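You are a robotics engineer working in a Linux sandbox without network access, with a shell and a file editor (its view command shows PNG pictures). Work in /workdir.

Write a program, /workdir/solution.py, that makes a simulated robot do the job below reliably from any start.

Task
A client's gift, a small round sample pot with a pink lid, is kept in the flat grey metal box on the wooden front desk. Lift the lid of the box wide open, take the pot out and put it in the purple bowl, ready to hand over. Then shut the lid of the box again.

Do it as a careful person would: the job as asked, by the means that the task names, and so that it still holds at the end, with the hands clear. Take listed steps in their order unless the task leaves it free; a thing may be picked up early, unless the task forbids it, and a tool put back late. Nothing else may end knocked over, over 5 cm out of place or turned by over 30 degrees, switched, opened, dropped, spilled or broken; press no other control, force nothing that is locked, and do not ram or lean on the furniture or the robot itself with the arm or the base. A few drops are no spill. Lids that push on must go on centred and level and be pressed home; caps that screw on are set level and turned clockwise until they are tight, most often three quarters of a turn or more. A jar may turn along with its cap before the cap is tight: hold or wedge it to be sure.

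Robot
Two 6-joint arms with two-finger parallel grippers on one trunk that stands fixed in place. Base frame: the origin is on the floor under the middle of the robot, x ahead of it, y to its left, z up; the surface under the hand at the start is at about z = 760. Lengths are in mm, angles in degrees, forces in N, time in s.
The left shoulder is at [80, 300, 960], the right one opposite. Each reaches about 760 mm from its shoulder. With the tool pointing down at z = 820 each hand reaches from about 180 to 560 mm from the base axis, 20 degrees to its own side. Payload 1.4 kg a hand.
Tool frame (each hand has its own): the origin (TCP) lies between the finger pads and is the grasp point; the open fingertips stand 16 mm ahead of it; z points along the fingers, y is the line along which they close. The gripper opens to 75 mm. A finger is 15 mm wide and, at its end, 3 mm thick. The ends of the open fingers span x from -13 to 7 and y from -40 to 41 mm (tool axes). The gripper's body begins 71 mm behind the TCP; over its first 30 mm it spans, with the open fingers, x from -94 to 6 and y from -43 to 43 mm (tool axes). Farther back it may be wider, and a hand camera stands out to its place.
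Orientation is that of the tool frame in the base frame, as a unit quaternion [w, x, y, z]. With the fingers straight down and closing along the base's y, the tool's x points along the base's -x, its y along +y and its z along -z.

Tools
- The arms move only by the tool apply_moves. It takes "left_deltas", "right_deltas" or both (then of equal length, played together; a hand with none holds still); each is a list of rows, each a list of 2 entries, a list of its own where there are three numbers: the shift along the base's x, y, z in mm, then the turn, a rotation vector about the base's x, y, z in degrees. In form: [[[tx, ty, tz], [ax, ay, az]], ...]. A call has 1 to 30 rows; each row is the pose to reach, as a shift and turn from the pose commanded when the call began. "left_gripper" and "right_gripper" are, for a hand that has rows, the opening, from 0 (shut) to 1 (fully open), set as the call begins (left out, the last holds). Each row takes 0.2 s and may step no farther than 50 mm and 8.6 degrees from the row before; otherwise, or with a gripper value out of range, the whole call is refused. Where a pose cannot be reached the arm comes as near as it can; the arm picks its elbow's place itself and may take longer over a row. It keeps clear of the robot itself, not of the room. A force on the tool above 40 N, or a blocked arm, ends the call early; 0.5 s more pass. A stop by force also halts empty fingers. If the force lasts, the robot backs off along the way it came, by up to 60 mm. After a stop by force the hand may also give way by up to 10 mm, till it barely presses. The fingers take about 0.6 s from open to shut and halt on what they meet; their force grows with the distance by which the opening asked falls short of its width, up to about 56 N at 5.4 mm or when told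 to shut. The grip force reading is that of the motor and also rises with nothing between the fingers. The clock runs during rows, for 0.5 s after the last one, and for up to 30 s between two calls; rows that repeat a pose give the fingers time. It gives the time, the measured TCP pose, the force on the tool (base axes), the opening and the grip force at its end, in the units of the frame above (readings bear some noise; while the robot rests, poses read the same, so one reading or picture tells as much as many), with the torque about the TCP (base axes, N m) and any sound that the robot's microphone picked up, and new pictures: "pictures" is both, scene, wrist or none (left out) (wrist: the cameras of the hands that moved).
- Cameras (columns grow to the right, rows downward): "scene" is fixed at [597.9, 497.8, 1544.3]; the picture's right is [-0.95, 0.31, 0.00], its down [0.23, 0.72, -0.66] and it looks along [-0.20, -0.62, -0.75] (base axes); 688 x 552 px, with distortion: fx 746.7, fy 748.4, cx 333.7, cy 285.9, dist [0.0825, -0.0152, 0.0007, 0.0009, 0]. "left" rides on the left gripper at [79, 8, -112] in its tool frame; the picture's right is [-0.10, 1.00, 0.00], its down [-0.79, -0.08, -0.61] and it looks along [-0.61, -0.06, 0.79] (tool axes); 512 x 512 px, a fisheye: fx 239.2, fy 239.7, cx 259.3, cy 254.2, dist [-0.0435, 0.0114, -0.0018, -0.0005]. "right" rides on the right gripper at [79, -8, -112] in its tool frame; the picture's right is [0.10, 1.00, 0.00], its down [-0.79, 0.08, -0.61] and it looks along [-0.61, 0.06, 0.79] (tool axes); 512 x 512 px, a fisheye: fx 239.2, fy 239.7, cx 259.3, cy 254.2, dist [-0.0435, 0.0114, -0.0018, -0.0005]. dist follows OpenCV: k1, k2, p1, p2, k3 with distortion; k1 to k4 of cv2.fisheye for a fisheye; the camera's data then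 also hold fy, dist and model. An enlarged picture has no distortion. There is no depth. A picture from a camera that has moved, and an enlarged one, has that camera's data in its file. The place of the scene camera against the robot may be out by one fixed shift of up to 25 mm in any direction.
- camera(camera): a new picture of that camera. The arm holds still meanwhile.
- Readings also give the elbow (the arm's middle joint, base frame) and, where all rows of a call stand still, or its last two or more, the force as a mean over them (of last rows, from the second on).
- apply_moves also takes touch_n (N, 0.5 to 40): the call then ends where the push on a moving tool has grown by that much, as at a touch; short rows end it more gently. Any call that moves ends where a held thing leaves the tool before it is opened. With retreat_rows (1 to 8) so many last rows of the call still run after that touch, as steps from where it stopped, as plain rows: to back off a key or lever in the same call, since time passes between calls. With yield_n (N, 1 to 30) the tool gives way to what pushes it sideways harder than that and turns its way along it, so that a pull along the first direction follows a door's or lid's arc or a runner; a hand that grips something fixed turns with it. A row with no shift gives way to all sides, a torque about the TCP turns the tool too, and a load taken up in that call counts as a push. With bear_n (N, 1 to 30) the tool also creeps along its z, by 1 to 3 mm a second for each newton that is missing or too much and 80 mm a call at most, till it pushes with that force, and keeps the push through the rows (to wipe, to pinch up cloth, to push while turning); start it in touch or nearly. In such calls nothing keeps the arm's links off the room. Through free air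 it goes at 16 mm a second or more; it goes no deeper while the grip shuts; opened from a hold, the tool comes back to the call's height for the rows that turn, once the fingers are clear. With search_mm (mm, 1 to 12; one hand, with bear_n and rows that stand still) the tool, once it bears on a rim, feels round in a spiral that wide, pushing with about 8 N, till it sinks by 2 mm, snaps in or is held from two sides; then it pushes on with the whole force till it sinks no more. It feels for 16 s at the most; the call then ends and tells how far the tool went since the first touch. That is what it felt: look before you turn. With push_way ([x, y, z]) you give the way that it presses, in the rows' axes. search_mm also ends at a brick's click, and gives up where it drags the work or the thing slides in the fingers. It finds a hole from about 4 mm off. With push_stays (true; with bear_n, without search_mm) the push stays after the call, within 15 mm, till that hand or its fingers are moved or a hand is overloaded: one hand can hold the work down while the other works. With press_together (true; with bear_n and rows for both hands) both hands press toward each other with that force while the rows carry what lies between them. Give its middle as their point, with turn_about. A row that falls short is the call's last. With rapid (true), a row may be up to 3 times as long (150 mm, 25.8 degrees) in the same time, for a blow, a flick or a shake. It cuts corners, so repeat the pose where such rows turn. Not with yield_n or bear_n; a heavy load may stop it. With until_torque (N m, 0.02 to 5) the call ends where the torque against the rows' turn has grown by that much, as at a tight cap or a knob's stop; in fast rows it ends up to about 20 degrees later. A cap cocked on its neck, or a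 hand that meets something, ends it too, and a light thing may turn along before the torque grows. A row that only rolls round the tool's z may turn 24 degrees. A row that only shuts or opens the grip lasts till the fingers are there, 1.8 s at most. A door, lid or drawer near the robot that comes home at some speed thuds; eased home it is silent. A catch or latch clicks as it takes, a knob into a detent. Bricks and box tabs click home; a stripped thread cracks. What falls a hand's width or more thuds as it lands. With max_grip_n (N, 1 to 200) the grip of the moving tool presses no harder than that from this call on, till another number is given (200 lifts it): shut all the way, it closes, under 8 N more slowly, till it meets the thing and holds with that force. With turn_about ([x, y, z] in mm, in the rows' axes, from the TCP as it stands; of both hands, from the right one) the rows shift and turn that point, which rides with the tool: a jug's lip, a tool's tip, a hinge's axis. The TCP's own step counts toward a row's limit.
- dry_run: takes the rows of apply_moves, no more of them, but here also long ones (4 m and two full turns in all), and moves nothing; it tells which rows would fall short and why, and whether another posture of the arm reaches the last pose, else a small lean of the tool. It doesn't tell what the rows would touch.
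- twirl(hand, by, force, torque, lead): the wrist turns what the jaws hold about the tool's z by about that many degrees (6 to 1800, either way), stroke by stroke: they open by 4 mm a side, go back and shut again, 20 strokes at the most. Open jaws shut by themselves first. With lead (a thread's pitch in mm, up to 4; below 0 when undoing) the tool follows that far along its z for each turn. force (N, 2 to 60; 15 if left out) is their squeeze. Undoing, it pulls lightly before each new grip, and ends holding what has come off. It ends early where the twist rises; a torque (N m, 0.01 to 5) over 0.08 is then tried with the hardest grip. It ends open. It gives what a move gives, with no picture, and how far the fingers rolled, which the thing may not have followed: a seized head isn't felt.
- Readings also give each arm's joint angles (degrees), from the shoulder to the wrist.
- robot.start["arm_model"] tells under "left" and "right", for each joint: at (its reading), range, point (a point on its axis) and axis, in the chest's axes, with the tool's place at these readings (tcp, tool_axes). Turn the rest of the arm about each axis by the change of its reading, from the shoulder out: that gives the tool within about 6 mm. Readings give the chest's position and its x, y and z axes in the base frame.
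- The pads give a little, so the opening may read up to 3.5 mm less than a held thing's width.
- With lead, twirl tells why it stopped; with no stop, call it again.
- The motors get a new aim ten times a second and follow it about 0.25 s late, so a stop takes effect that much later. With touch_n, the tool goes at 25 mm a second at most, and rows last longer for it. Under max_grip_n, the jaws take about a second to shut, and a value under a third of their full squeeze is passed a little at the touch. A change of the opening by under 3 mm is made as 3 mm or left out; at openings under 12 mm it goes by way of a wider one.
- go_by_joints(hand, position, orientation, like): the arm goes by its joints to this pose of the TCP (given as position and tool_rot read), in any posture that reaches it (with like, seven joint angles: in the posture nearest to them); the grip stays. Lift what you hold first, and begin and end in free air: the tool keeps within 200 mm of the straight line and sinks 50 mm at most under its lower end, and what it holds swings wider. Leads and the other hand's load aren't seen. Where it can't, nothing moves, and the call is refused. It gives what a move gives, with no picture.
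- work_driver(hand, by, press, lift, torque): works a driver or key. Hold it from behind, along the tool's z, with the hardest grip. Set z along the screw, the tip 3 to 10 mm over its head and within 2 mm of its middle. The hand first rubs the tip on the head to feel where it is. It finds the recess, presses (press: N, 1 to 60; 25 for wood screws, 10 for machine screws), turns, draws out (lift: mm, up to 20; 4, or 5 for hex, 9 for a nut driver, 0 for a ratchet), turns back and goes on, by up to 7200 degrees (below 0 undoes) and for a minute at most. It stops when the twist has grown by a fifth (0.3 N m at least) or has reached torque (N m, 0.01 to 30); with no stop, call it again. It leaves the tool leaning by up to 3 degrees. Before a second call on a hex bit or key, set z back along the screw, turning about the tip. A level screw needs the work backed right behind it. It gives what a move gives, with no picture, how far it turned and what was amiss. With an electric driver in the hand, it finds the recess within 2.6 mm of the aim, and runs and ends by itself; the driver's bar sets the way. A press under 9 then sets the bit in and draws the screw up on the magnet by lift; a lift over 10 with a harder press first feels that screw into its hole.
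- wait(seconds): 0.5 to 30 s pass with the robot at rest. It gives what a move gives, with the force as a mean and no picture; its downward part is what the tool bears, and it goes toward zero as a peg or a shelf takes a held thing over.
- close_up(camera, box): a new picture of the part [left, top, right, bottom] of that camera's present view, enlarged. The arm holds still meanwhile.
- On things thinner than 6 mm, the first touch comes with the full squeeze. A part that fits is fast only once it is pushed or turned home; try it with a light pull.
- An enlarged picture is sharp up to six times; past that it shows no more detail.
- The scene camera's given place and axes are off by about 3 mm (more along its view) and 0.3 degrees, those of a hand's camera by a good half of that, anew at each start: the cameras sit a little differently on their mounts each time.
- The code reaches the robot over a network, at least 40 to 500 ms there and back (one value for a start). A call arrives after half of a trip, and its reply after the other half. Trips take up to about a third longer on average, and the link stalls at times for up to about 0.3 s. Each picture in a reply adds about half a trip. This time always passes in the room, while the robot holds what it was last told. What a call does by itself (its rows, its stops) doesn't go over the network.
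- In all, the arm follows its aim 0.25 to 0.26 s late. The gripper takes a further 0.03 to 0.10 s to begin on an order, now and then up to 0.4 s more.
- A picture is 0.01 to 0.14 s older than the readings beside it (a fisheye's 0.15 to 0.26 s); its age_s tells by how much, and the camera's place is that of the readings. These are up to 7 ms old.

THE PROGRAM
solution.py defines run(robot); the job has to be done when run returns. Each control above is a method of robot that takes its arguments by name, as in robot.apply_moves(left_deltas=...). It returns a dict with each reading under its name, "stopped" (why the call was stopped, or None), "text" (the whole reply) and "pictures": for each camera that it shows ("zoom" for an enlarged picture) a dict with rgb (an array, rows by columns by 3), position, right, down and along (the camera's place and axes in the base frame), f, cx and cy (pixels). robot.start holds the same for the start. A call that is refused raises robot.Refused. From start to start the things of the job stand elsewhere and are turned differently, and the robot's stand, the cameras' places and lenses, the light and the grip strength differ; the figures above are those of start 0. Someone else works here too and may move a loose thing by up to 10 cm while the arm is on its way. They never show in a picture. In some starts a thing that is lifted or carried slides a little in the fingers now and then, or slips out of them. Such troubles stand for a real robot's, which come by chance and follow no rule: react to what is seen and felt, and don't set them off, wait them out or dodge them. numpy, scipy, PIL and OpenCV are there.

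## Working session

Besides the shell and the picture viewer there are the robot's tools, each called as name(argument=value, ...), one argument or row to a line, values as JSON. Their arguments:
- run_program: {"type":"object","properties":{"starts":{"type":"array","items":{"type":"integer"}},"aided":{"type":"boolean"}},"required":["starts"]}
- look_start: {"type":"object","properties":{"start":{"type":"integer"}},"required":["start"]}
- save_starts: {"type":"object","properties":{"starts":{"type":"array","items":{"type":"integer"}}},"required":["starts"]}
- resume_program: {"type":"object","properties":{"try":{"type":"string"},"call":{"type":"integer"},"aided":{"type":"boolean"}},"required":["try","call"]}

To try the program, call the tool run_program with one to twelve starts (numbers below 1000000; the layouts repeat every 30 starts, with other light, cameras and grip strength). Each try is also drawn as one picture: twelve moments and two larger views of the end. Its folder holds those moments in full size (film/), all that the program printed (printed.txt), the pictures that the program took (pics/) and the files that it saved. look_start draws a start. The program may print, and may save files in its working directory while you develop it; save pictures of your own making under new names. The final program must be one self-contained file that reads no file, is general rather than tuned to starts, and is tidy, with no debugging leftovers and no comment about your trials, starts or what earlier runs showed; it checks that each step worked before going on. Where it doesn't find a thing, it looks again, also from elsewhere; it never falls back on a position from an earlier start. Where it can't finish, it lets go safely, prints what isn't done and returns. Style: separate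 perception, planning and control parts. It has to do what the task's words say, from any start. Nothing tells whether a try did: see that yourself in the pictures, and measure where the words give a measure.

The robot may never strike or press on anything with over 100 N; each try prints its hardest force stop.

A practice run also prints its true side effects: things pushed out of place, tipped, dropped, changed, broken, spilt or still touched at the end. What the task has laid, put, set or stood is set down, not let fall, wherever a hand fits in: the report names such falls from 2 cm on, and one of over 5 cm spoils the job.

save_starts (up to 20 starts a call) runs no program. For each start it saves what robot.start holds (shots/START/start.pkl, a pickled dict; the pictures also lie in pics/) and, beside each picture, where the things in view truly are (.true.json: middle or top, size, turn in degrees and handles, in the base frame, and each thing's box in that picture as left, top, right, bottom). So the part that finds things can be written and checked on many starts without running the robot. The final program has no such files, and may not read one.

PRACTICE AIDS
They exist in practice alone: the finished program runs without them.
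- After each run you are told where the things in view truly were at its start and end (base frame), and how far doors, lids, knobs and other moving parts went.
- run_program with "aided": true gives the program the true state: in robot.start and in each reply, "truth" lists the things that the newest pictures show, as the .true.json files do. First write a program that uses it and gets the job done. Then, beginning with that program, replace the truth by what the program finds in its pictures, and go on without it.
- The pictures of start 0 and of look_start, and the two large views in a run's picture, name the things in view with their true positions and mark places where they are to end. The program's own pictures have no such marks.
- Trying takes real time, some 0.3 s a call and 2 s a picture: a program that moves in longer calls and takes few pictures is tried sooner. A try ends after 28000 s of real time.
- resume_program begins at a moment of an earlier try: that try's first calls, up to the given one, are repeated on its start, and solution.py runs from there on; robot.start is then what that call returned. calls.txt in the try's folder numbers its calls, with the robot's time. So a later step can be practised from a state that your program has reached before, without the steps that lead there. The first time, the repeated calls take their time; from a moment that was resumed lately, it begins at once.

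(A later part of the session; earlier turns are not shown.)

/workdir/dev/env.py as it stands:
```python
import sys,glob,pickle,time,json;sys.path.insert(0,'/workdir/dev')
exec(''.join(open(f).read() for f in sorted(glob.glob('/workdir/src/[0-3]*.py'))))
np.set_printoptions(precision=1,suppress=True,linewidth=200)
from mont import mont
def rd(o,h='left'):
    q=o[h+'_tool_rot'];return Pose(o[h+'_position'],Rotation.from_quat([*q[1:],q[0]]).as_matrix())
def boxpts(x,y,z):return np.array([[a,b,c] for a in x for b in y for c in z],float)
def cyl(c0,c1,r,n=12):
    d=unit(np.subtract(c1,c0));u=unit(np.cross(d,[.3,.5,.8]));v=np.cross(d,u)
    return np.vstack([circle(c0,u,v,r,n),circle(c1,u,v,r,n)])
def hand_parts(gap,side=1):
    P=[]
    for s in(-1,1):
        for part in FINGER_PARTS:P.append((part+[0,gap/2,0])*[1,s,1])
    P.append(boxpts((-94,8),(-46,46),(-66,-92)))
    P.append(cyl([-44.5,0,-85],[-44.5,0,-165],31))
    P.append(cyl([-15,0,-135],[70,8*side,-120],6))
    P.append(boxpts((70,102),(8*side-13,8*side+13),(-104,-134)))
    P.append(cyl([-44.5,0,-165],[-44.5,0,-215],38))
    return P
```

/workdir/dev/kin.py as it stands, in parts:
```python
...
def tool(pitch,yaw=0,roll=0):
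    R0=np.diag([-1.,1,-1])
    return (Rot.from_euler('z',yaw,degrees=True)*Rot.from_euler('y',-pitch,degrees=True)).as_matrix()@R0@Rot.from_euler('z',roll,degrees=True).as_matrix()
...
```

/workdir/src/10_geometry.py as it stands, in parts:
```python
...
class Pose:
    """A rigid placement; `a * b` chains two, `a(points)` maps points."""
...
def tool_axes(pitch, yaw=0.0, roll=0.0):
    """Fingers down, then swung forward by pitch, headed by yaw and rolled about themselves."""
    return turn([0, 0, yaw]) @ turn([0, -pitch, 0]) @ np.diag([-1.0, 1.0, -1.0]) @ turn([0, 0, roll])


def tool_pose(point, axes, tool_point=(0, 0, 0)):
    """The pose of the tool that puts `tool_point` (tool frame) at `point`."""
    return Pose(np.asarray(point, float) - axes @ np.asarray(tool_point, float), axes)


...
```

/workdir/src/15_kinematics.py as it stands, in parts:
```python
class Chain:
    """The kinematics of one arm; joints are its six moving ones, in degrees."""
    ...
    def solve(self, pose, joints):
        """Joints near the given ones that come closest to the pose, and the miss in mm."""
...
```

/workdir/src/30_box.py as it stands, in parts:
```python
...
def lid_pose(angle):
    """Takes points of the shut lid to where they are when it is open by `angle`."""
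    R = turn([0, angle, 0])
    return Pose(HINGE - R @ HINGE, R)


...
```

```bash
cd /workdir && ls runs/016_start0 && cat runs/016_start0/calls.txt | cut -c1-150 | head -70 && cat runs/016_start0/printed.txt | head -60; cat dev/show.py dev/mont.py dev/tr.py
```

```text
calls.txt
film
film.png
log.pkl
pics
printed.txt
solution.py
1 2.6 s apply_moves
2 5.6 s apply_moves
3 6.5 s apply_moves
4 7.3 s apply_moves
5 8.1 s apply_moves
6 8.9 s apply_moves
7 10.0 s wait
8 10.0 s camera
9 11.1 s apply_moves
10 12.0 s apply_moves
11 13.0 s wait
12 13.1 s camera
13 14.1 s apply_moves
14 14.9 s apply_moves
15 15.7 s apply_moves
16 16.5 s apply_moves
17 17.3 s apply_moves
18 18.4 s apply_moves
19 19.6 s apply_moves
20 20.8 s apply_moves
21 22.0 s apply_moves
22 23.4 s apply_moves
23 24.8 s apply_moves
24 26.1 s apply_moves
25 27.5 s apply_moves
26 30.9 s apply_moves
27 32.1 s apply_moves
28 32.9 s apply_moves
29 33.6 s apply_moves
30 34.4 s apply_moves
31 35.5 s wait
32 35.5 s camera
33 36.6 s apply_moves
34 37.5 s apply_moves
35 38.5 s wait
36 38.6 s camera
37 40.2 s apply_moves
38 41.0 s apply_moves
39 41.7 s apply_moves
40 42.5 s apply_moves
41 43.3 s apply_moves
42 44.5 s apply_moves
43 46.1 s apply_moves
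44 47.3 s apply_moves
45 48.5 s apply_moves
46 49.8 s apply_moves
47 51.0 s apply_moves
48 51.8 s apply_moves
49 54.6 s apply_moves
50 56.3 s apply_moves
   locate: tool err [-0.9 -4.6 -1.  -0.4 -4.1  3.8] q 0.88
   locate: tool err [-1.3  0.2  0.3  0.1  0.5 -0. ] q 0.84
   hold [[-126.  -126.2 -126.4 -126.5 -126.9 -127.2 -127.7 -128.1]
 [  58.6   57.9   57.4   56.7   55.6   54.2   53.4   52. ]] [ 2.8 -4.5 19.2]
   locate: tool err [-7.1 -3.9 12.5 -0.9 -2.1  0.8] q 0.83
   locate: tool err [-0.6 -0.9 -0.3  0.2 -0.2 -0.2] q 0.82
   tool in box [ 0.7  0.9  1.   0.1 -0.4  0.3] 9.6 [666.0, 121.0, 814.0]
   4 LID 0.1 [666.0, 121.0, 814.0] [493.0, 121.0, 821.0] gap 9.6 F [ 1.2 -1.1 -6.1] []
   6 LID 0.1 [666.0, 121.0, 814.0] [493.0, 121.0, 821.0] gap 9.6 F [ 1.1 -0.6 -6.4] []
   8 LID 0.2 [666.0, 121.0, 814.0] [493.0, 121.0, 821.0] gap 9.6 F [ 0.7 -1.2 -7.7] []
   10 LID 0.4 [666.0, 121.0, 814.0] [493.0, 121.0, 822.0] gap 9.4 F [ 0.3  0.  -9.3] []
   12 LID 11.7 [666.0, 121.0, 814.0] [498.0, 121.0, 855.0] gap 7.6 F [-4.5 -0.8 -3.8] []
   unreachable 6.419459746628974 [11.7 70.5  9.2 88.  48.7 22.2]
import sys,glob,os
sys.path.insert(0,'/workdir/dev')
from mont import *
run=sorted(glob.glob('/workdir/runs/%03d_*'%int(sys.argv[1])))[0]
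pat=sys.argv[2].split(',');cols=int(sys.argv[3]);sc=float(sys.argv[4])
f=sorted(set(x for p in pat for x in glob.glob(run+'/pics/'+p+'.png')))
if len(sys.argv)>5: f=f[int(sys.argv[5]):]
if len(sys.argv)>6: f=f[:int(sys.argv[6])]
mont(f,'/workdir/dev/m1.png',cols,sc,[os.path.basename(x)[:-4] for x in f]);print(len(f))
import sys,cv2,numpy as np
def mont(files,out,cols,scale=1.0,labels=None):
    ims=[]
    for i,f in enumerate(files):
        im=cv2.imread(f) if isinstance(f,str) else f
        if scale!=1: im=cv2.resize(im,None,fx=scale,fy=scale,interpolation=cv2.INTER_AREA if scale<1 else cv2.INTER_CUBIC)
        im=im.copy()
        if labels: cv2.putText(im,str(labels[i]),(5,20),0,0.7,(0,255,255),2)
        ims.append(im)
    h=max(i.shape[0] for i in ims); w=max(i.shape[1] for i in ims)
    rows=(len(ims)+cols-1)//cols
    M=np.zeros((rows*h,cols*w,3),np.uint8)
    for i,im in enumerate(ims):
        M[(i//cols)*h:(i//cols)*h+im.shape[0],(i%cols)*w:(i%cols)*w+im.shape[1]]=im
    cv2.imwrite(out,M)
import sys,glob,pickle,time;sys.path.insert(0,'/workdir/dev')
from mont import mont
exec(''.join(open(f).read() for f in sorted(glob.glob('/workdir/src/[0-3]*.py'))))
np.set_printoptions(precision=1,suppress=True,linewidth=200)
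def rd(o,h='left'):
    q=o[h+'_tool_rot'];return Pose(o[h+'_position'],Rotation.from_quat([*q[1:],q[0]]).as_matrix())
def draw(view,cam,angle=None,sc=2):
    im=cv2.resize(view.rgb[...,::-1],None,fx=sc,fy=sc,interpolation=cv2.INTER_CUBIC)
    e=Edges(cam.p,angle,4);uv=view.project(cam.inverse()(e.points));ok=view.shows(uv)
    for u,k,o in zip(uv,e.kinds,ok):
        if o: cv2.circle(im,tuple(int(v) for v in (u+.5)*sc),1,[(255,255,0),(0,0,255),(0,255,0)][k],-1)
    c,_=cv2.findContours(cv2.resize(view.free,None,fx=sc,fy=sc).astype(np.uint8),cv2.RETR_LIST,cv2.CHAIN_APPROX_NONE);cv2.drawContours(im,c,-1,(255,0,0),1)
    return im
def spread_for(cam,tool,t=6,r=3):
    piv=tool(np.array([-44,0,-200.]));S=np.zeros((6,9));S[:3,:3]=np.eye(3)*t
    for i in range(3):
        S[3+i,3+i]=r;S[:3,3+i]=np.cross(np.eye(3)[i],cam.p-piv)*np.radians(r)
    return S[:,:6]
if __name__=='__main__':
    ims=[];data=[]
    for s in (1,2,8,10,14):
        L=pickle.load(open(f'/workdir/runs/006_start{s}/log.pkl','rb'))
        for i,o in enumerate(L):
            if 'left' not in o['pictures']:continue
            b=[t for t in o['truth'] if t['name']=='cash box lid']
            B=Pose(np.array(b[0]['pivot'])-HINGE)
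            v=View(o['pictures']['left'],rd(o),o['left_finger_gap'])
            tool=B.inverse()*rd(o);g=tool*v.mount;S=spread_for(g,tool)
            t0=time.time();c=search_camera(v,g,S);c2,q,cov=refine_camera(v,c,g,S)
            print(s,i,'tool err',tool.step_to(c2*v.mount.inverse()),'refine',c.step_to(c2),'q %.2f t %.2f'%(q,time.time()-t0))
            data.append((s,i,o['left_joint angles'],rd(o).p,rd(o).R,(B*c2*v.mount.inverse()).p,(B*c2*v.mount.inverse()).R,q))
            if s in(1,10) and i in(1,4,5):ims.append(draw(v,c2)[40:800,200:840])
    mont(ims,'/workdir/dev/m1.png',3);pickle.dump(data,open('/workdir/dev/err.pkl','wb'))
```

View /workdir/runs/016_start0/film.png

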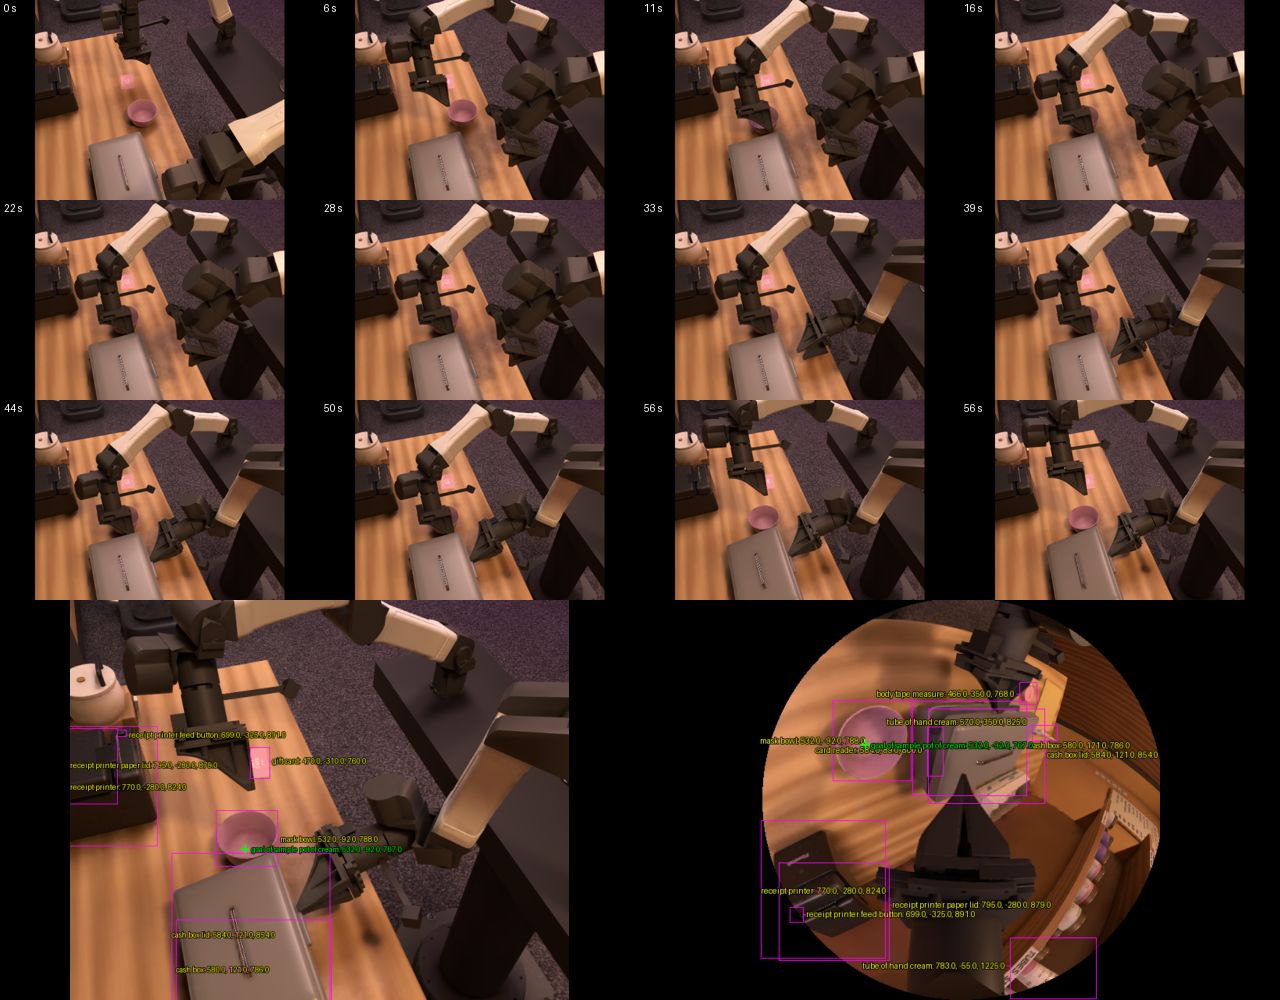

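```bash
cd /workdir && cat > dev/q.py <<'E'
from env import *
L=pickle.load(open('/workdir/runs/016_start0/log.pkl','rb'))
for o in L[:14]:
    b=[t for t in o.get('truth',[]) if t['name']=='mask bowl']
    T=rd(o,'right');low=min(T(p)[:,2].min() for p in hand_parts(o['right_finger_gap'],-1))
    print(o['clock'],o['hand'],T.p,'lowest %.0f'%low,o['right_wrist_force'],b[0].get('middle',b[0]) if b else None)
E
python3 dev/q.py; python3 -c "
import json;d=json.load(open('/workdir/shots/0/pics/'+[f for f in __import__('os').listdir('/workdir/shots/0/pics') if f.endswith('scene.true.json')][0]));print(d if isinstance(d,list) else d)" | cut -c1-1500; ls shots/0 shots/0/pics
```

```text
2.6 left [ 396.7 -302.9  884.2] lowest 868 [0.8, 0.7, 0.2] {'name': 'mask bowl', 'centre': [464.0, -100.0, 788.0], 'size': [104.0, 101.0, 56.0], 'yaw': -77.0, 'tilt': 0, 'foot_top_z': [760.0, 816.0]}
5.6 right [517.9 -61.4 923. ] lowest 909 [-11.8, -2.5, -1.9] {'name': 'mask bowl', 'centre': [464.0, -100.0, 788.0], 'size': [104.0, 101.0, 56.0], 'yaw': -77.0, 'tilt': 0, 'foot_top_z': [760.0, 816.0]}
6.5 right [524.2 -41.2 872.1] lowest 858 [2.4, -0.3, 1.7] {'name': 'mask bowl', 'centre': [495.0, -96.0, 788.0], 'size': [104.0, 101.0, 56.0], 'yaw': -77.0, 'tilt': 0, 'foot_top_z': [760.0, 816.0]}
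7.3 right [518.9 -42.2 859.4] lowest 845 [-12.5, -2.8, -0.2] {'name': 'mask bowl', 'centre': [532.0, -92.0, 788.0], 'size': [104.0, 101.0, 56.0], 'yaw': -78.0, 'tilt': 0, 'foot_top_z': [760.0, 816.0]}
8.1 right [520.5 -43.4 862.9] lowest 849 [-10.9, -2.8, -1.2] {'name': 'mask bowl', 'centre': [532.0, -92.0, 788.0], 'size': [104.0, 101.0, 56.0], 'yaw': -78.0, 'tilt': 0, 'foot_top_z': [760.0, 816.0]}
8.9 right [520.6 -41.9 863.6] lowest 850 [-12.5, -3.2, -1.5] {'name': 'mask bowl', 'centre': [532.0, -92.0, 788.0], 'size': [104.0, 101.0, 56.0], 'yaw': -78.0, 'tilt': 0, 'foot_top_z': [760.0, 816.0]}
10.0 right [521.4 -42.1 864.3] lowest 850 [-6.6, -0.7, -1.1] {'name': 'mask bowl', 'centre': [532.0, -92.0, 788.0], 'size': [104.0, 101.0, 56.0], 'yaw': -78.0, 'tilt': 0, 'foot_top_z': [760.0, 816.0]}
11.1 right [523.3 -24.7 845. ] lowest 831 [-12.7, -4.0, 0.2] {'name': 'mask bowl', 'centre': [532.0, -92.0, 788.0], 'size': [104.0, 101.0, 56.0], 'yaw': -78.0, 'tilt': 0, 'foot_top_z': [760.0, 816.0]}
12.0 right [522.5 -24.7 839.9] lowest 826 [-13.9, -3.1, -0.3] {'name': 'mask bowl', 'centre': [532.0, -92.0, 788.0], 'size': [104.0, 101.0, 56.0], 'yaw': -78.0, 'tilt': 0, 'foot_top_z': [760.0, 816.0]}
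13.0 right [522.5 -24.1 840.7] lowest 826 [-8.3, -1.9, 0.4] {'name': 'mask bowl', 'centre': [532.0, -92.0, 788.0], 'size': [104.0, 101.0, 56.0], 'yaw': -78.0, 'tilt': 0, 'foot_top_z': [760.0, 816.0]}
14.1 right [523.  -14.6 835. ] lowest 821 [-12.0, -3.9, 0.6] {'name': 'mask bowl', 'centre': [532.0, -92.0, 788.0], 'size': [104.0, 101.0, 56.0], 'yaw': -78.0, 'tilt': 0, 'foot_top_z': [760.0, 816.0]}
14.9 right [523.3 -14.4 834.1] lowest 820 [-2.1, -0.9, 0.1] {'name': 'mask bowl', 'centre': [532.0, -92.0, 788.0], 'size': [104.0, 101.0, 56.0], 'yaw': -78.0, 'tilt': 0, 'foot_top_z': [760.0, 816.0]}
15.7 right [522.6 -15.  828.7] lowest 814 [6.1, 0.7, 0.2] {'name': 'mask bowl', 'centre': [532.0, -92.0, 788.0], 'size': [104.0, 101.0, 56.0], 'yaw': -78.0, 'tilt': 0, 'foot_top_z': [760.0, 816.0]}
16.5 right [522.5 -14.3 829. ] lowest 815 [7.4, -0.8, -2.5] {'name': 'mask bowl', 'centre': [532.0, -92.0, 788.0], 'size': [104.0, 101.0, 56.0], 'yaw': -78.0, 'tilt': 0, 'foot_top_z': [760.0, 816.0]}
{'time_s': 0.0, 'things': [{'name': 'cash box lid', 'centre': [578.0, 121.0, 836.0], 'handles': [[493.0, 121.0, 820.0]], 'moves': 'turns', 'axis': [0.0, 1.0, 0.0], 'pivot': [666.0, 121.0, 814.0], 'now': -0.0, 'shut_open': [0.0, 105.0], 'box': [144, 363, 361, 574]}, {'name': 'mask bowl', 'centre': [464.0, -100.0, 788.0], 'size': [104.0, 101.0, 56.0], 'yaw': -77.0, 'tilt': 0, 'foot_top_z': [760.0, 816.0], 'box': [254, 274, 337, 350]}, {'name': 'gift card', 'centre': [470.0, -310.0, 760.0], 'size': [86.0, 54.0, 1.0], 'yaw': -100.0, 'tilt': 0, 'foot_top_z': [760.0, 761.0], 'box': [235, 203, 275, 248]}, {'name': 'body tape measure', 'centre': [466.0, 350.0, 768.0], 'size': [61.0, 54.0, 16.0], 'yaw': -180.0, 'tilt': 0, 'foot_top_z': [760.0, 776.0]}, {'name': 'tube of hand cream', 'centre': [570.0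, 350.0, 825.0], 'size': [54.0, 38.0, 130.0], 'yaw': -100.0, 'tilt': 0, 'foot_top_z': [760.0, 890.0]}, {'name': 'cash box', 'centre': [580.0, 121.0, 786.0], 'size': [250.0, 168.0, 53.0], 'yaw': -90.0, 'tilt': 0, 'foot_top_z': [760.0, 813.0], 'box': [146, 436, 177, 574]}, {'name': 'receipt printer feed button', 'centre': [699.0, -325.0, 891.0], 'handles': [[699.0, -325.0, 893.0]], 'moves': 'slides', 'axis': [0.0, 0.0, -1.0], 'now': -0.0, 'shut_open': [0.0, 2.0], 'box': [65, 179, 77, 188]}, {'name': 'dust cloth', 'centre': [512.0, 548.0, 763.0], 'corners': [[596.0, 440.0, 764.0], [619.0, 636.0, 764.0], [422.0, 660.0, 763.0], [399.0, 464.0, 764.0]], 'top_z': 765.0, 'own_corners': [[422.0, 660.
shots/0:
pics
start.pkl

shots/0/pics:
000_left.json
000_left.png
000_left.true.json
000_right.json
000_right.png
000_right.true.json
000_scene.json
000_scene.png
000_scene.true.json
```

```bash
cd /workdir && cat > dev/q.py <<'E'
from env import *
st=pickle.load(open('/workdir/shots/0/start.pkl','rb'))
C={h:Chain(st,h) for h in('left','right')}
print(C['left'].low,C['left'].high,C['left'].home);print(C['left'].points,C['left'].axes,C['left'].tool.p)
def minpitch(h,P,roll=0):
    c=C[h];sh=c.points[0];yaw=np.degrees(np.arctan2(P[1]-sh[1],P[0]-sh[0]))
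    for p in range(0,95,5):
        q=c.home.copy();q[0]=yaw*np.sign(c.axes[0][2])
        q,m=c.solve(Pose(P,tool_axes(p,yaw,roll)),q)
        if m<1 and np.all(q>c.low+2) and np.all(q<c.high-2):return p,round(yaw)
    return None
for s in range(20):
    th={}
    for cam in('scene','left','right'):
        for t in json.load(open(f'/workdir/shots/{s}/pics/000_{cam}.true.json'))['things']:th[t['name']]=t
    b=th.get('mask bowl',{}).get('centre');c=th.get('cash box',{}).get('centre')
    if b is None or c is None:print(s,b,c);continue
    pot=np.array([c[0]-19,c[1]+22,820.]);B=np.array([b[0],b[1],785.])
    print(s,c[:2],b[:2],'pot L',minpitch('left',pot),'R',minpitch('right',pot),'bowl L',minpitch('left',B),minpitch('left',B+[0,0,80]),'R',minpitch('right',B))
E
python3 dev/q.py
```

```text
[-148.  -88.    2.  -88.    2. -118.] [173. 118. 175.  88. 178. 118.] [ 0.3 26.3 92.1 62.3 90.5 -0.3]
[[  59.9  299.9  919.2]
 [  79.9  299.8  960.1]
 [ 197.   299.1 1196.7]
 [ 441.   297.7 1132.7]
 [ 479.5  297.5 1058.2]
 [ 439.5  298.  1023.5]] [[ 0.  0. -1.]
 [ 0.  1.  0.]
 [ 0.  1.  0.]
 [ 0.  1.  0.]
 [ 1. -0. -0.]
 [ 0. -0.  1.]] [393.8 299.7 893.1]
0 [580.0, 121.0] [464.0, -100.0] pot L (10, -17) R (45, 41) bowl L (20, -45) (25, -45) R (0, 26)
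1 [530.0, 121.0] [447.0, -90.0] pot L (0, -19) R (35, 44) bowl L (15, -45) (20, -45) R (0, 28)
2 [480.0, 121.0] [406.0, -194.0] pot L (0, -21) R (30, 48) bowl L (30, -55) (35, -55) R (0, 17)
3 [530.0, 121.0] [471.0, -179.0] pot L (0, -19) R (35, 44) bowl L (35, -49) (40, -49) R (0, 16)
4 [530.0, 121.0] [467.0, -97.0] pot L (0, -19) R (35, 44) bowl L (20, -44) (25, -44) R (0, 27)
5 [530.0, 71.0] [422.0, -177.0] pot L (5, -25) R (30, 41) bowl L (30, -53) (30, -53) R (0, 19)
6 [530.0, 121.0] [451.0, -134.0] pot L (0, -19) R (35, 44) bowl L (25, -48) (30, -48) R (0, 23)
7 [580.0, 121.0] [495.0, -171.0] pot L (10, -17) R (45, 41) bowl L (40, -47) (40, -47) R (0, 17)
8 [480.0, 171.0] [380.0, -139.0] pot L (0, -15) R (40, 51) bowl L (15, -54) (20, -54) R (0, 27)
9 [480.0, 121.0] [490.0, -210.0] pot L (0, -21) R (30, 48) bowl L (45, -50) (50, -50) R (0, 12)
10 [580.0, 71.0] [556.0, -183.0] pot L (15, -22) R (40, 38) bowl L (50, -44) (55, -44) R (5, 13)
11 [580.0, 121.0] [542.0, -210.0] pot L (10, -17) R (45, 41) bowl L (55, -47) (55, -47) R (5, 11)
12 [530.0, 121.0] [462.0, -107.0] pot L (0, -19) R (35, 44) bowl L (20, -45) (25, -45) R (0, 26)
13 [480.0, 171.0] [382.0, -56.0] pot L (0, -15) R (40, 51) bowl L (0, -48) (5, -48) R (0, 37)
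14 [530.0, 121.0] [542.0, -114.0] pot L (0, -19) R (35, 44) bowl L (35, -41) (40, -41) R (10, 21)
15 [480.0, 121.0] [434.0, -158.0] pot L (0, -21) R (30, 48) bowl L (25, -51) (30, -51) R (0, 21)
16 [480.0, 121.0] [482.0, -84.0] pot L (0, -21) R (30, 48) bowl L (20, -42) (25, -42) R (0, 27)
17 [480.0, 71.0] [473.0, -229.0] pot L (0, -27) R (20, 44) bowl L (45, -52) (50, -52) R (0, 10)
18 [530.0, 121.0] [532.0, -207.0] pot L (0, -19) R (35, 44) bowl L (50, -47) (55, -47) R (0, 11)
19 [530.0, 171.0] [478.0, -142.0] pot L (0, -13) R (45, 48) bowl L (30, -47) (35, -47) R (0, 21)
```

```bash
cd /workdir && cat dev/fit_err.py; python3 dev/fit_err.py | tail -40; cat > dev/q.py <<'E'
from env import *
st=pickle.load(open('/workdir/shots/0/start.pkl','rb'))
c=Chain(st,'left')
TAB=np.array([-87.5,0,60.5])
for cx,cy in((481,171),(481,71),(531,121),(581,71),(581,171)):
    out=[]
    for th in (0,10,20,30,40,50,60,70,80,90,105):
        P=lid_pose(th)(TAB)+[cx,cy,760];ok=[]
        q=np.array([20,30,110,-20,90,90.])
        for p in range(20,115,5):
            q,m=c.solve(tool_pose(P,tool_axes(p,0,90),[0,0,4]),q)
            if m<1 and np.all(q>c.low+5) and np.all(q<c.high-5):ok.append(p)
        out.append('%d:%s-%s'%(th,min(ok),max(ok)) if ok else '%d:-'%th)
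    print(cx,cy,*out)
E
python3 dev/q.py
```

```text
import pickle,numpy as np,sys
sys.path.insert(0,'/workdir/dev')
from kin import *
np.set_printoptions(precision=1,suppress=True,linewidth=200)
data=pickle.load(open('/workdir/dev/err.pkl','rb'))
print(D['arm_model']['left'])
idx=[0,1,3,4,5,6]
for s in (1,2,8,10,14):
    M=pickle.load(open(f'/workdir/shots/{s}/start.pkl','rb'))['arm_model']
    d=[x for x in data if x[0]==s]
    def res(x,show=False):
        out=[]
        for _,i,q,p,R,pt,Rt,qq in d:
            q=np.array(q);p0,R0=fk('left',q,M);q2=q.copy();q2[idx]+=x;p1,R1=fk('left',q2,M)
            pp=p+p1-p0;RR=R1@R0.T@R
            e=np.r_[pt-pp,Rot.from_matrix(Rt@RR.T).as_rotvec(degrees=True)]
            if show:print('  ',i,'fk-read',p0-p,'raw',np.r_[pt-p,Rot.from_matrix(Rt@R.T).as_rotvec(degrees=True)],'res',e,'%.2f'%qq)
            out+=list(e*[1,1,1,3,3,3]/3)
        return np.r_[out,x/3]
    r=least_squares(res,np.zeros(6),loss='soft_l1');print(s,r.x);res(r.x,True)
1 [ 0.1 -0.6 -0.2  0.3  1.5  2. ]
   1 fk-read [-0.3 -0.2  0.2] raw [3.  6.9 2.  0.4 0.2 2.4] res [ 2.6  4.5 -3.1  0.1  1.4  0.3] 0.66
   2 fk-read [ 0.4 -0.3  0.6] raw [ 1.5  0.7  8.8 -0.7  0.3  2.5] res [ 0.3 -1.2  3.2 -0.5  1.5  0.3] 0.76
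   3 fk-read [ 0.3 -0.2  0.2] raw [ 0.6  1.1  3.7 -2.6 -0.2  2.2] res [ 1.4 -1.6 -0.7 -0.9  0.7  0.3] 0.75
   4 fk-read [ 0.  -0.3  0.4] raw [-0.5  0.3  9.9 -1.  -0.3  2. ] res [-0.4 -1.7  5.8  0.7  0.6  0.1] 0.77
   5 fk-read [0.2 0.3 0.5] raw [-4.1  4.2  6.  -1.2  0.2  2.3] res [-4.   2.2  1.9  0.5  1.1  0.4] 0.77
   7 fk-read [-0.1 -0.1 -0.4] raw [ 4.2  1.6 -0.1  0.3 -1.7  0.4] res [ 3.6 -0.3 -5.7 -0.1 -0.6 -1.7] 0.62
   8 fk-read [-0.2 -0.4  0.1] raw [-6.   1.5  9.9 -0.1 -1.5  3.3] res [-6.9 -0.2  3.6 -0.1 -0.4  1. ] 0.76
2 [ 0.9 -1.5  1.7 -2.8  0.8  0.8]
   1 fk-read [0.2 0.  0.4] raw [ 3.1 -5.8  6.7 -1.6 -1.7  0.3] res [ 0.9  0.6  3.  -0.6  0.9  0.1] 0.67
   2 fk-read [0.  0.2 0. ] raw [-2.6 -7.3  9.5 -1.8 -2.   0.2] res [-3.5 -1.8  5.9 -0.3  0.6 -0. ] 0.79
   3 fk-read [ 0.1 -0.6  0.6] raw [ -4.   -0.2 -16.8  -1.9  -1.1   1.6] res [  1.   -0.1 -22.8   0.8   0.9   1.6] 0.70
   4 fk-read [0.2 0.4 0.2] raw [-11.9  -1.1  11.   -1.4  -1.6   1.1] res [-7.3 -0.6  1.9  1.3  0.3  1. ] 0.79
   5 fk-read [-0.5 -0.1 -0.5] raw [-8.8 -0.8  9.5 -2.3 -1.9  1. ] res [-4.2 -0.4  0.4  0.4  0.   0.9] 0.83
   7 fk-read [-0.2  0.1  0.4] raw [ 2.1 -6.4  4.1 -1.3 -3.3 -0.2] res [-0.3 -0.3  0.9 -0.5 -0.6 -0.3] 0.62
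   8 fk-read [-0.4 -0.3 -0.2] raw [  6.6 -11.9   5.5  -3.2  -3.1   0.4] res [ 5.6 -1.5 -2.3 -1.6 -0.9  0.2] 0.70
8 [-0.7  0.9 -0.9  0.2  0.2 -2.7]
   1 fk-read [-0.1 -0.1 -0.2] raw [ 5.1  6.8 -1.4  1.4  1.1 -1.6] res [-0.   1.7  0.   0.3  1.   0.2] 0.65
   2 fk-read [0.1 0.1 0.3] raw [ 4.3 -0.7  4.1  1.5  1.3 -1.6] res [-0.5 -5.3  3.7 -0.2  1.2 -0.1] 0.77
   3 fk-read [-0.   0.3 -0.1] raw [5.1 2.3 2.  1.5 0.6 0.3] res [ 0.4  0.8 -0.1 -1.2  0.5  0.5] 0.77
   4 fk-read [-0.  -0.2  0.5] raw [ 1.  -0.3  6.   3.6  1.2 -0.1] res [-3.4 -2.   6.3  0.9  1.1  0. ] 0.84
   5 fk-read [-0.2 -0.1  0.2] raw [ 5.3  1.5  2.2  3.   0.2 -0.5] res [ 0.9 -0.2  2.5  0.3  0.1 -0.4] 0.78
   7 fk-read [0.1 0.2 0.3] raw [ 4.3  3.  -1.8  1.2  0.4 -2.2] res [-0.2 -2.8 -0.9  0.   0.3 -0.4] 0.58
   8 fk-read [ 0.   0.3 -0.2] raw [10.1  7.3 -5.3  1.2 -2.3 -0.8] res [ 3.6  1.5 -1.8  0.1 -1.9  1. ] 0.87
10 [ 1.1 -2.   1.4 -2.6  1.7 -3. ]
   1 fk-read [-0.   0.   0.4] raw [ 0.7 -1.1 11.5  0.3 -3.  -3.6] res [-1.4  0.5  3.3 -0.6  0.6 -0.3] 0.68
   2 fk-read [-0.2 -0.3 -0.1] raw [-7.1 -4.7 17.9  0.5 -2.9 -2.8] res [-8.  -1.7  5.8 -0.7  0.6 -0.3] 0.78
   3 fk-read [ 0.3 -0.2  0.2] raw [-1.9 -0.8 -4.5  1.1  0.1  0.7] res [  3.8   0.5 -21.7  -0.1   2.9   1.1] 0.64
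   4 fk-read [-0.   0.4 -0.2] raw [-13.4  -5.1  23.6   1.9  -3.4   0.1] res [-9.  -2.6  4.8  0.8 -0.7  0.6] 0.85
   5 fk-read [-0.3 -0.1 -0.6] raw [-13.8  -4.2  21.    1.4  -3.3   0.1] res [-9.4 -1.6  2.2  0.3 -0.6  0.5] 0.82
   7 fk-read [-0.1  0.1  0.1] raw [ 7.1 -3.7  6.5  0.7 -4.7 -4.7] res [ 3.3  0.8 -5.8 -0.5 -1.2 -1.5] 0.60
   8 fk-read [0.1 0.3 0.3] raw [ 7.7 -2.9  9.2 -0.3 -3.7 -2.2] res [ 5.   3.6 -3.9 -0.3  0.3  1. ] 0.82
14 [ 0.  -0.3 -0.3  0.7  0.3 -0.5]
   1 fk-read [-0.1 -0.1  0.3] raw [ 2.8  5.3  1.9  0.3  1.1 -0.2] res [ 4.7  3.1 -1.3 -0.1  1.2  0.2] 0.65
   2 fk-read [ 0.1 -0.2  0.1] raw [ 0.2  2.4  3.7  0.5  1.1 -0.2] res [ 1.1  0.7  0.7 -0.   1.2  0.2] 0.80
   3 fk-read [-0.1  0.5 -0. ] raw [-19.3  -1.5  -3.9  -0.1  -2.9   0.4] res [-19.7  -1.7  -6.4  -0.7  -2.9   0.3] 0.76
   4 fk-read [-0.3 -0.1 -0.1] raw [-1.2 -2.3  9.3  1.7  0.9  0.1] res [-2.1 -2.   7.3  1.1  0.9  0. ] 0.82
   5 fk-read [0.1 0.1 0.2] raw [ 3.3 -0.6  3.8  0.9 -0.2 -0.2] res [ 2.4 -0.3  1.8  0.3 -0.2 -0.2] 0.81
   7 fk-read [ 0.3  0.  -0.1] raw [ 3.6  1.4 -1.6  0.2 -0.1 -1.3] res [ 5.2 -0.3 -5.  -0.2 -0.1 -0.9] 0.62
   8 fk-read [-0.2 -0.  -0.5] raw [-6.8  3.7 12.5  0.4  0.1  0.8] res [-5.9  1.3  8.7  0.   0.3  1.2] 0.90
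481 171 0:20-70 10:20-70 20:20-75 30:20-80 40:20-80 50:20-85 60:20-90 70:20-90 80:20-95 90:20-95 105:30-100
481 71 0:20-80 10:20-80 20:20-85 30:20-85 40:20-85 50:20-90 60:20-90 70:20-95 80:- 90:30-100 105:40-105
531 121 0:20-75 10:20-80 20:20-80 30:20-85 40:20-85 50:20-90 60:20-95 70:- 80:30-100 90:35-100 105:-
581 71 0:20-80 10:20-85 20:20-85 30:20-90 40:20-95 50:- 60:30-100 70:- 80:- 90:50-50 105:60-60
581 171 0:20-75 10:20-75 20:20-80 30:20-85 40:20-90 50:20-90 60:- 70:- 80:35-105 90:- 105:-
```

```bash
cd /workdir && cat > dev/q.py <<'E'
from env import *
np.set_printoptions(precision=2,suppress=True,linewidth=200)
for f in sorted(glob.glob('/workdir/runs/01[36]_*/log.pkl')):
    s=int(f.split('start')[1].split('/')[0]);st=pickle.load(open(f'/workdir/shots/{s}/start.pkl','rb'))
    L=pickle.load(open(f,'rb'))
    for h in('left','right'):
        c=Chain(st,h);prev=np.array(st[h+'_joint angles'])[c.used];rows=[]
        for o in L:
            if o.get('hand')!=h or 'cmd' not in o or o['stopped']:continue
            q,_=c.solve(rd(o,h),np.array(o[h+'_joint angles'])[c.used]);qc,_=c.solve(Pose(*o['cmd']),q)
            rows.append((q-prev,qc-q));prev=q
        rows=rows[:11]
        if not rows:continue
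        dq=np.array([r[0] for r in rows]);lag=np.array([r[1] for r in rows])
        up=[np.median(lag[dq[:,j]>.15,j]) if (dq[:,j]>.15).any() else np.nan for j in range(6)]
        dn=[np.median(lag[dq[:,j]<-.15,j]) if (dq[:,j]<-.15).any() else np.nan for j in range(6)]
        print(f[14:24],h[0],'fric',(np.array(up)-dn)/2,'sag',(np.array(up)+dn)/2)
        if s==3 and '016' in f:
            for a,b in rows:print('     ',a,b)
E
python3 dev/q.py
```

```text
013_start0 l fric [0.13 0.59 0.46 0.62 0.19 0.21] sag [-0.23  0.16 -0.28  0.22 -0.33 -0.1 ]
013_start2 l fric [0.23 0.54 0.46 0.   0.11 0.38] sag [-0.12  0.12 -0.09 -0.55 -0.36 -0.01]
013_start3 l fric [0.12 0.06 0.37 0.12 0.03 0.47] sag [-0.04  0.32  0.2  -0.29 -0.18  0.02]
013_start4 l fric [0.53 0.9  0.54  nan 1.44 0.23] sag [-0.83  0.23 -0.34   nan -2.36  0.11]
013_start5 l fric [ 0.08 -0.17  0.27  0.55  0.06  0.3 ] sag [-0.22  0.52 -0.15  0.46 -0.32  0.  ]
013_start6 l fric [ 0.16  0.5   0.31  0.36  0.22 -0.02] sag [-0.1   0.33 -0.03 -0.17 -0.04 -0.3 ]
016_start0 l fric [0.33 0.86 0.39 0.17 0.39 0.05] sag [-0.15 -0.14  0.05 -0.12 -0.2  -0.06]
016_start0 r fric [0.01 0.14 0.57 0.43 0.23  nan] sag [ 0.03  0.67 -0.88  0.43 -0.28   nan]
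016_start3 l fric [0.16 0.67 0.47 0.5  0.34 0.31] sag [-0.05  0.13  0.06 -0.29  0.16 -0.3 ]
      [ 25.46 -32.43  26.1  -26.57  14.11  21.24] [ 0.01 -0.54  0.78 -0.59  0.37  0.22]
      [ 27.59  23.02  22.18 -67.96  32.9  -82.79] [ 0.2   0.88  0.28 -1.19  0.65 -0.68]
      [ -1.03  20.42  -0.07 -20.55  -0.38  -1.2 ] [-0.24  0.96 -0.6  -1.07 -0.17 -0.7 ]
      [-0.19  1.2  -0.64 -1.74 -0.07 -0.86] [-0.28  0.72 -0.56 -0.4  -0.28 -0.54]
      [-5.13  0.68 -3.43  3.02 -5.   -0.6 ] [-0.09  0.69 -0.42  0.21 -0.23 -0.45]
      [ 0.05 -0.04 -0.01  0.86 -0.06 -0.11] [ 0.    0.46 -0.22  0.62 -0.23 -0.09]
      [0.12 0.02 0.02 0.78 0.11 0.24] [-0.03  0.21 -0.05  0.26 -0.34  0.03]
      [-0.09 -0.02  0.    0.28 -0.26  0.17] [ 0.04 -0.02  0.11 -0.39 -0.18 -0.02]
      [ 0.09  0.08 -0.06 -0.24  0.07  0.05] [ 0.01 -0.33  0.34 -0.79 -0.09 -0.13]
      [ 0.11 -0.13  0.11 -0.13 -0.04  0.26] [ 0.13 -0.36  0.2  -0.47  0.05 -0.09]
      [-0.32  0.02 -0.45  0.24 -0.14  0.06] [-0.19  0.02 -0.17 -0.62 -0.33 -0.64]
016_start3 r fric [ nan  nan 0.21 0.09 0.28 0.23] sag [  nan   nan  0.18 -0.32  0.01  0.2 ]
      [ 16.01  17.92 -27.09  -4.36 -39.43  21.  ] [ 0.43  0.15  0.13 -0.9  -0.27  0.57]
      [  1.88   3.81   5.65 -12.03   0.02   2.33] [ 0.27  0.14  0.63 -0.21  0.15  0.41]
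      [ 0.26 -0.08  0.88 -0.28 -0.05  0.32] [ 0.28  0.35  0.39 -0.14  0.35  0.5 ]
      [ 2.79  5.26 -1.84 -2.04  2.09  3.94] [ 0.34  0.29 -0.1  -0.47  0.47  0.43]
      [ 0.07  0.23 -0.84 -0.95  0.5   0.54] [ 0.34  0.22 -0.    0.22  0.29 -0.08]
      [-0.01  0.17  0.07  0.73 -0.1  -0.57] [ 0.35 -0.02  0.04  0.18  0.21 -0.03]
      [ 0.04 -0.04 -0.01  0.36 -0.01  0.18] [ 0.32 -0.22  0.09 -0.22  0.14 -0.15]
      [ 0.01  0.09 -0.23 -0.28  0.05 -0.22] [ 0.29 -0.51  0.37 -0.35  0.01 -0.04]
      [ 1.27  0.32 -1.07 -1.    0.81  0.88] [ 0.38  0.61 -0.19 -0.56 -0.21  0.42]
      [-0.09  0.9  -0.4   0.45  0.13  0.18] [ 0.53  0.54 -0.07 -1.35 -0.68  0.81]
      [-0.1  -0.15  0.19 -0.82  0.09  0.51] [ 0.78  0.62 -0.14 -1.32 -1.23  0.69]
```

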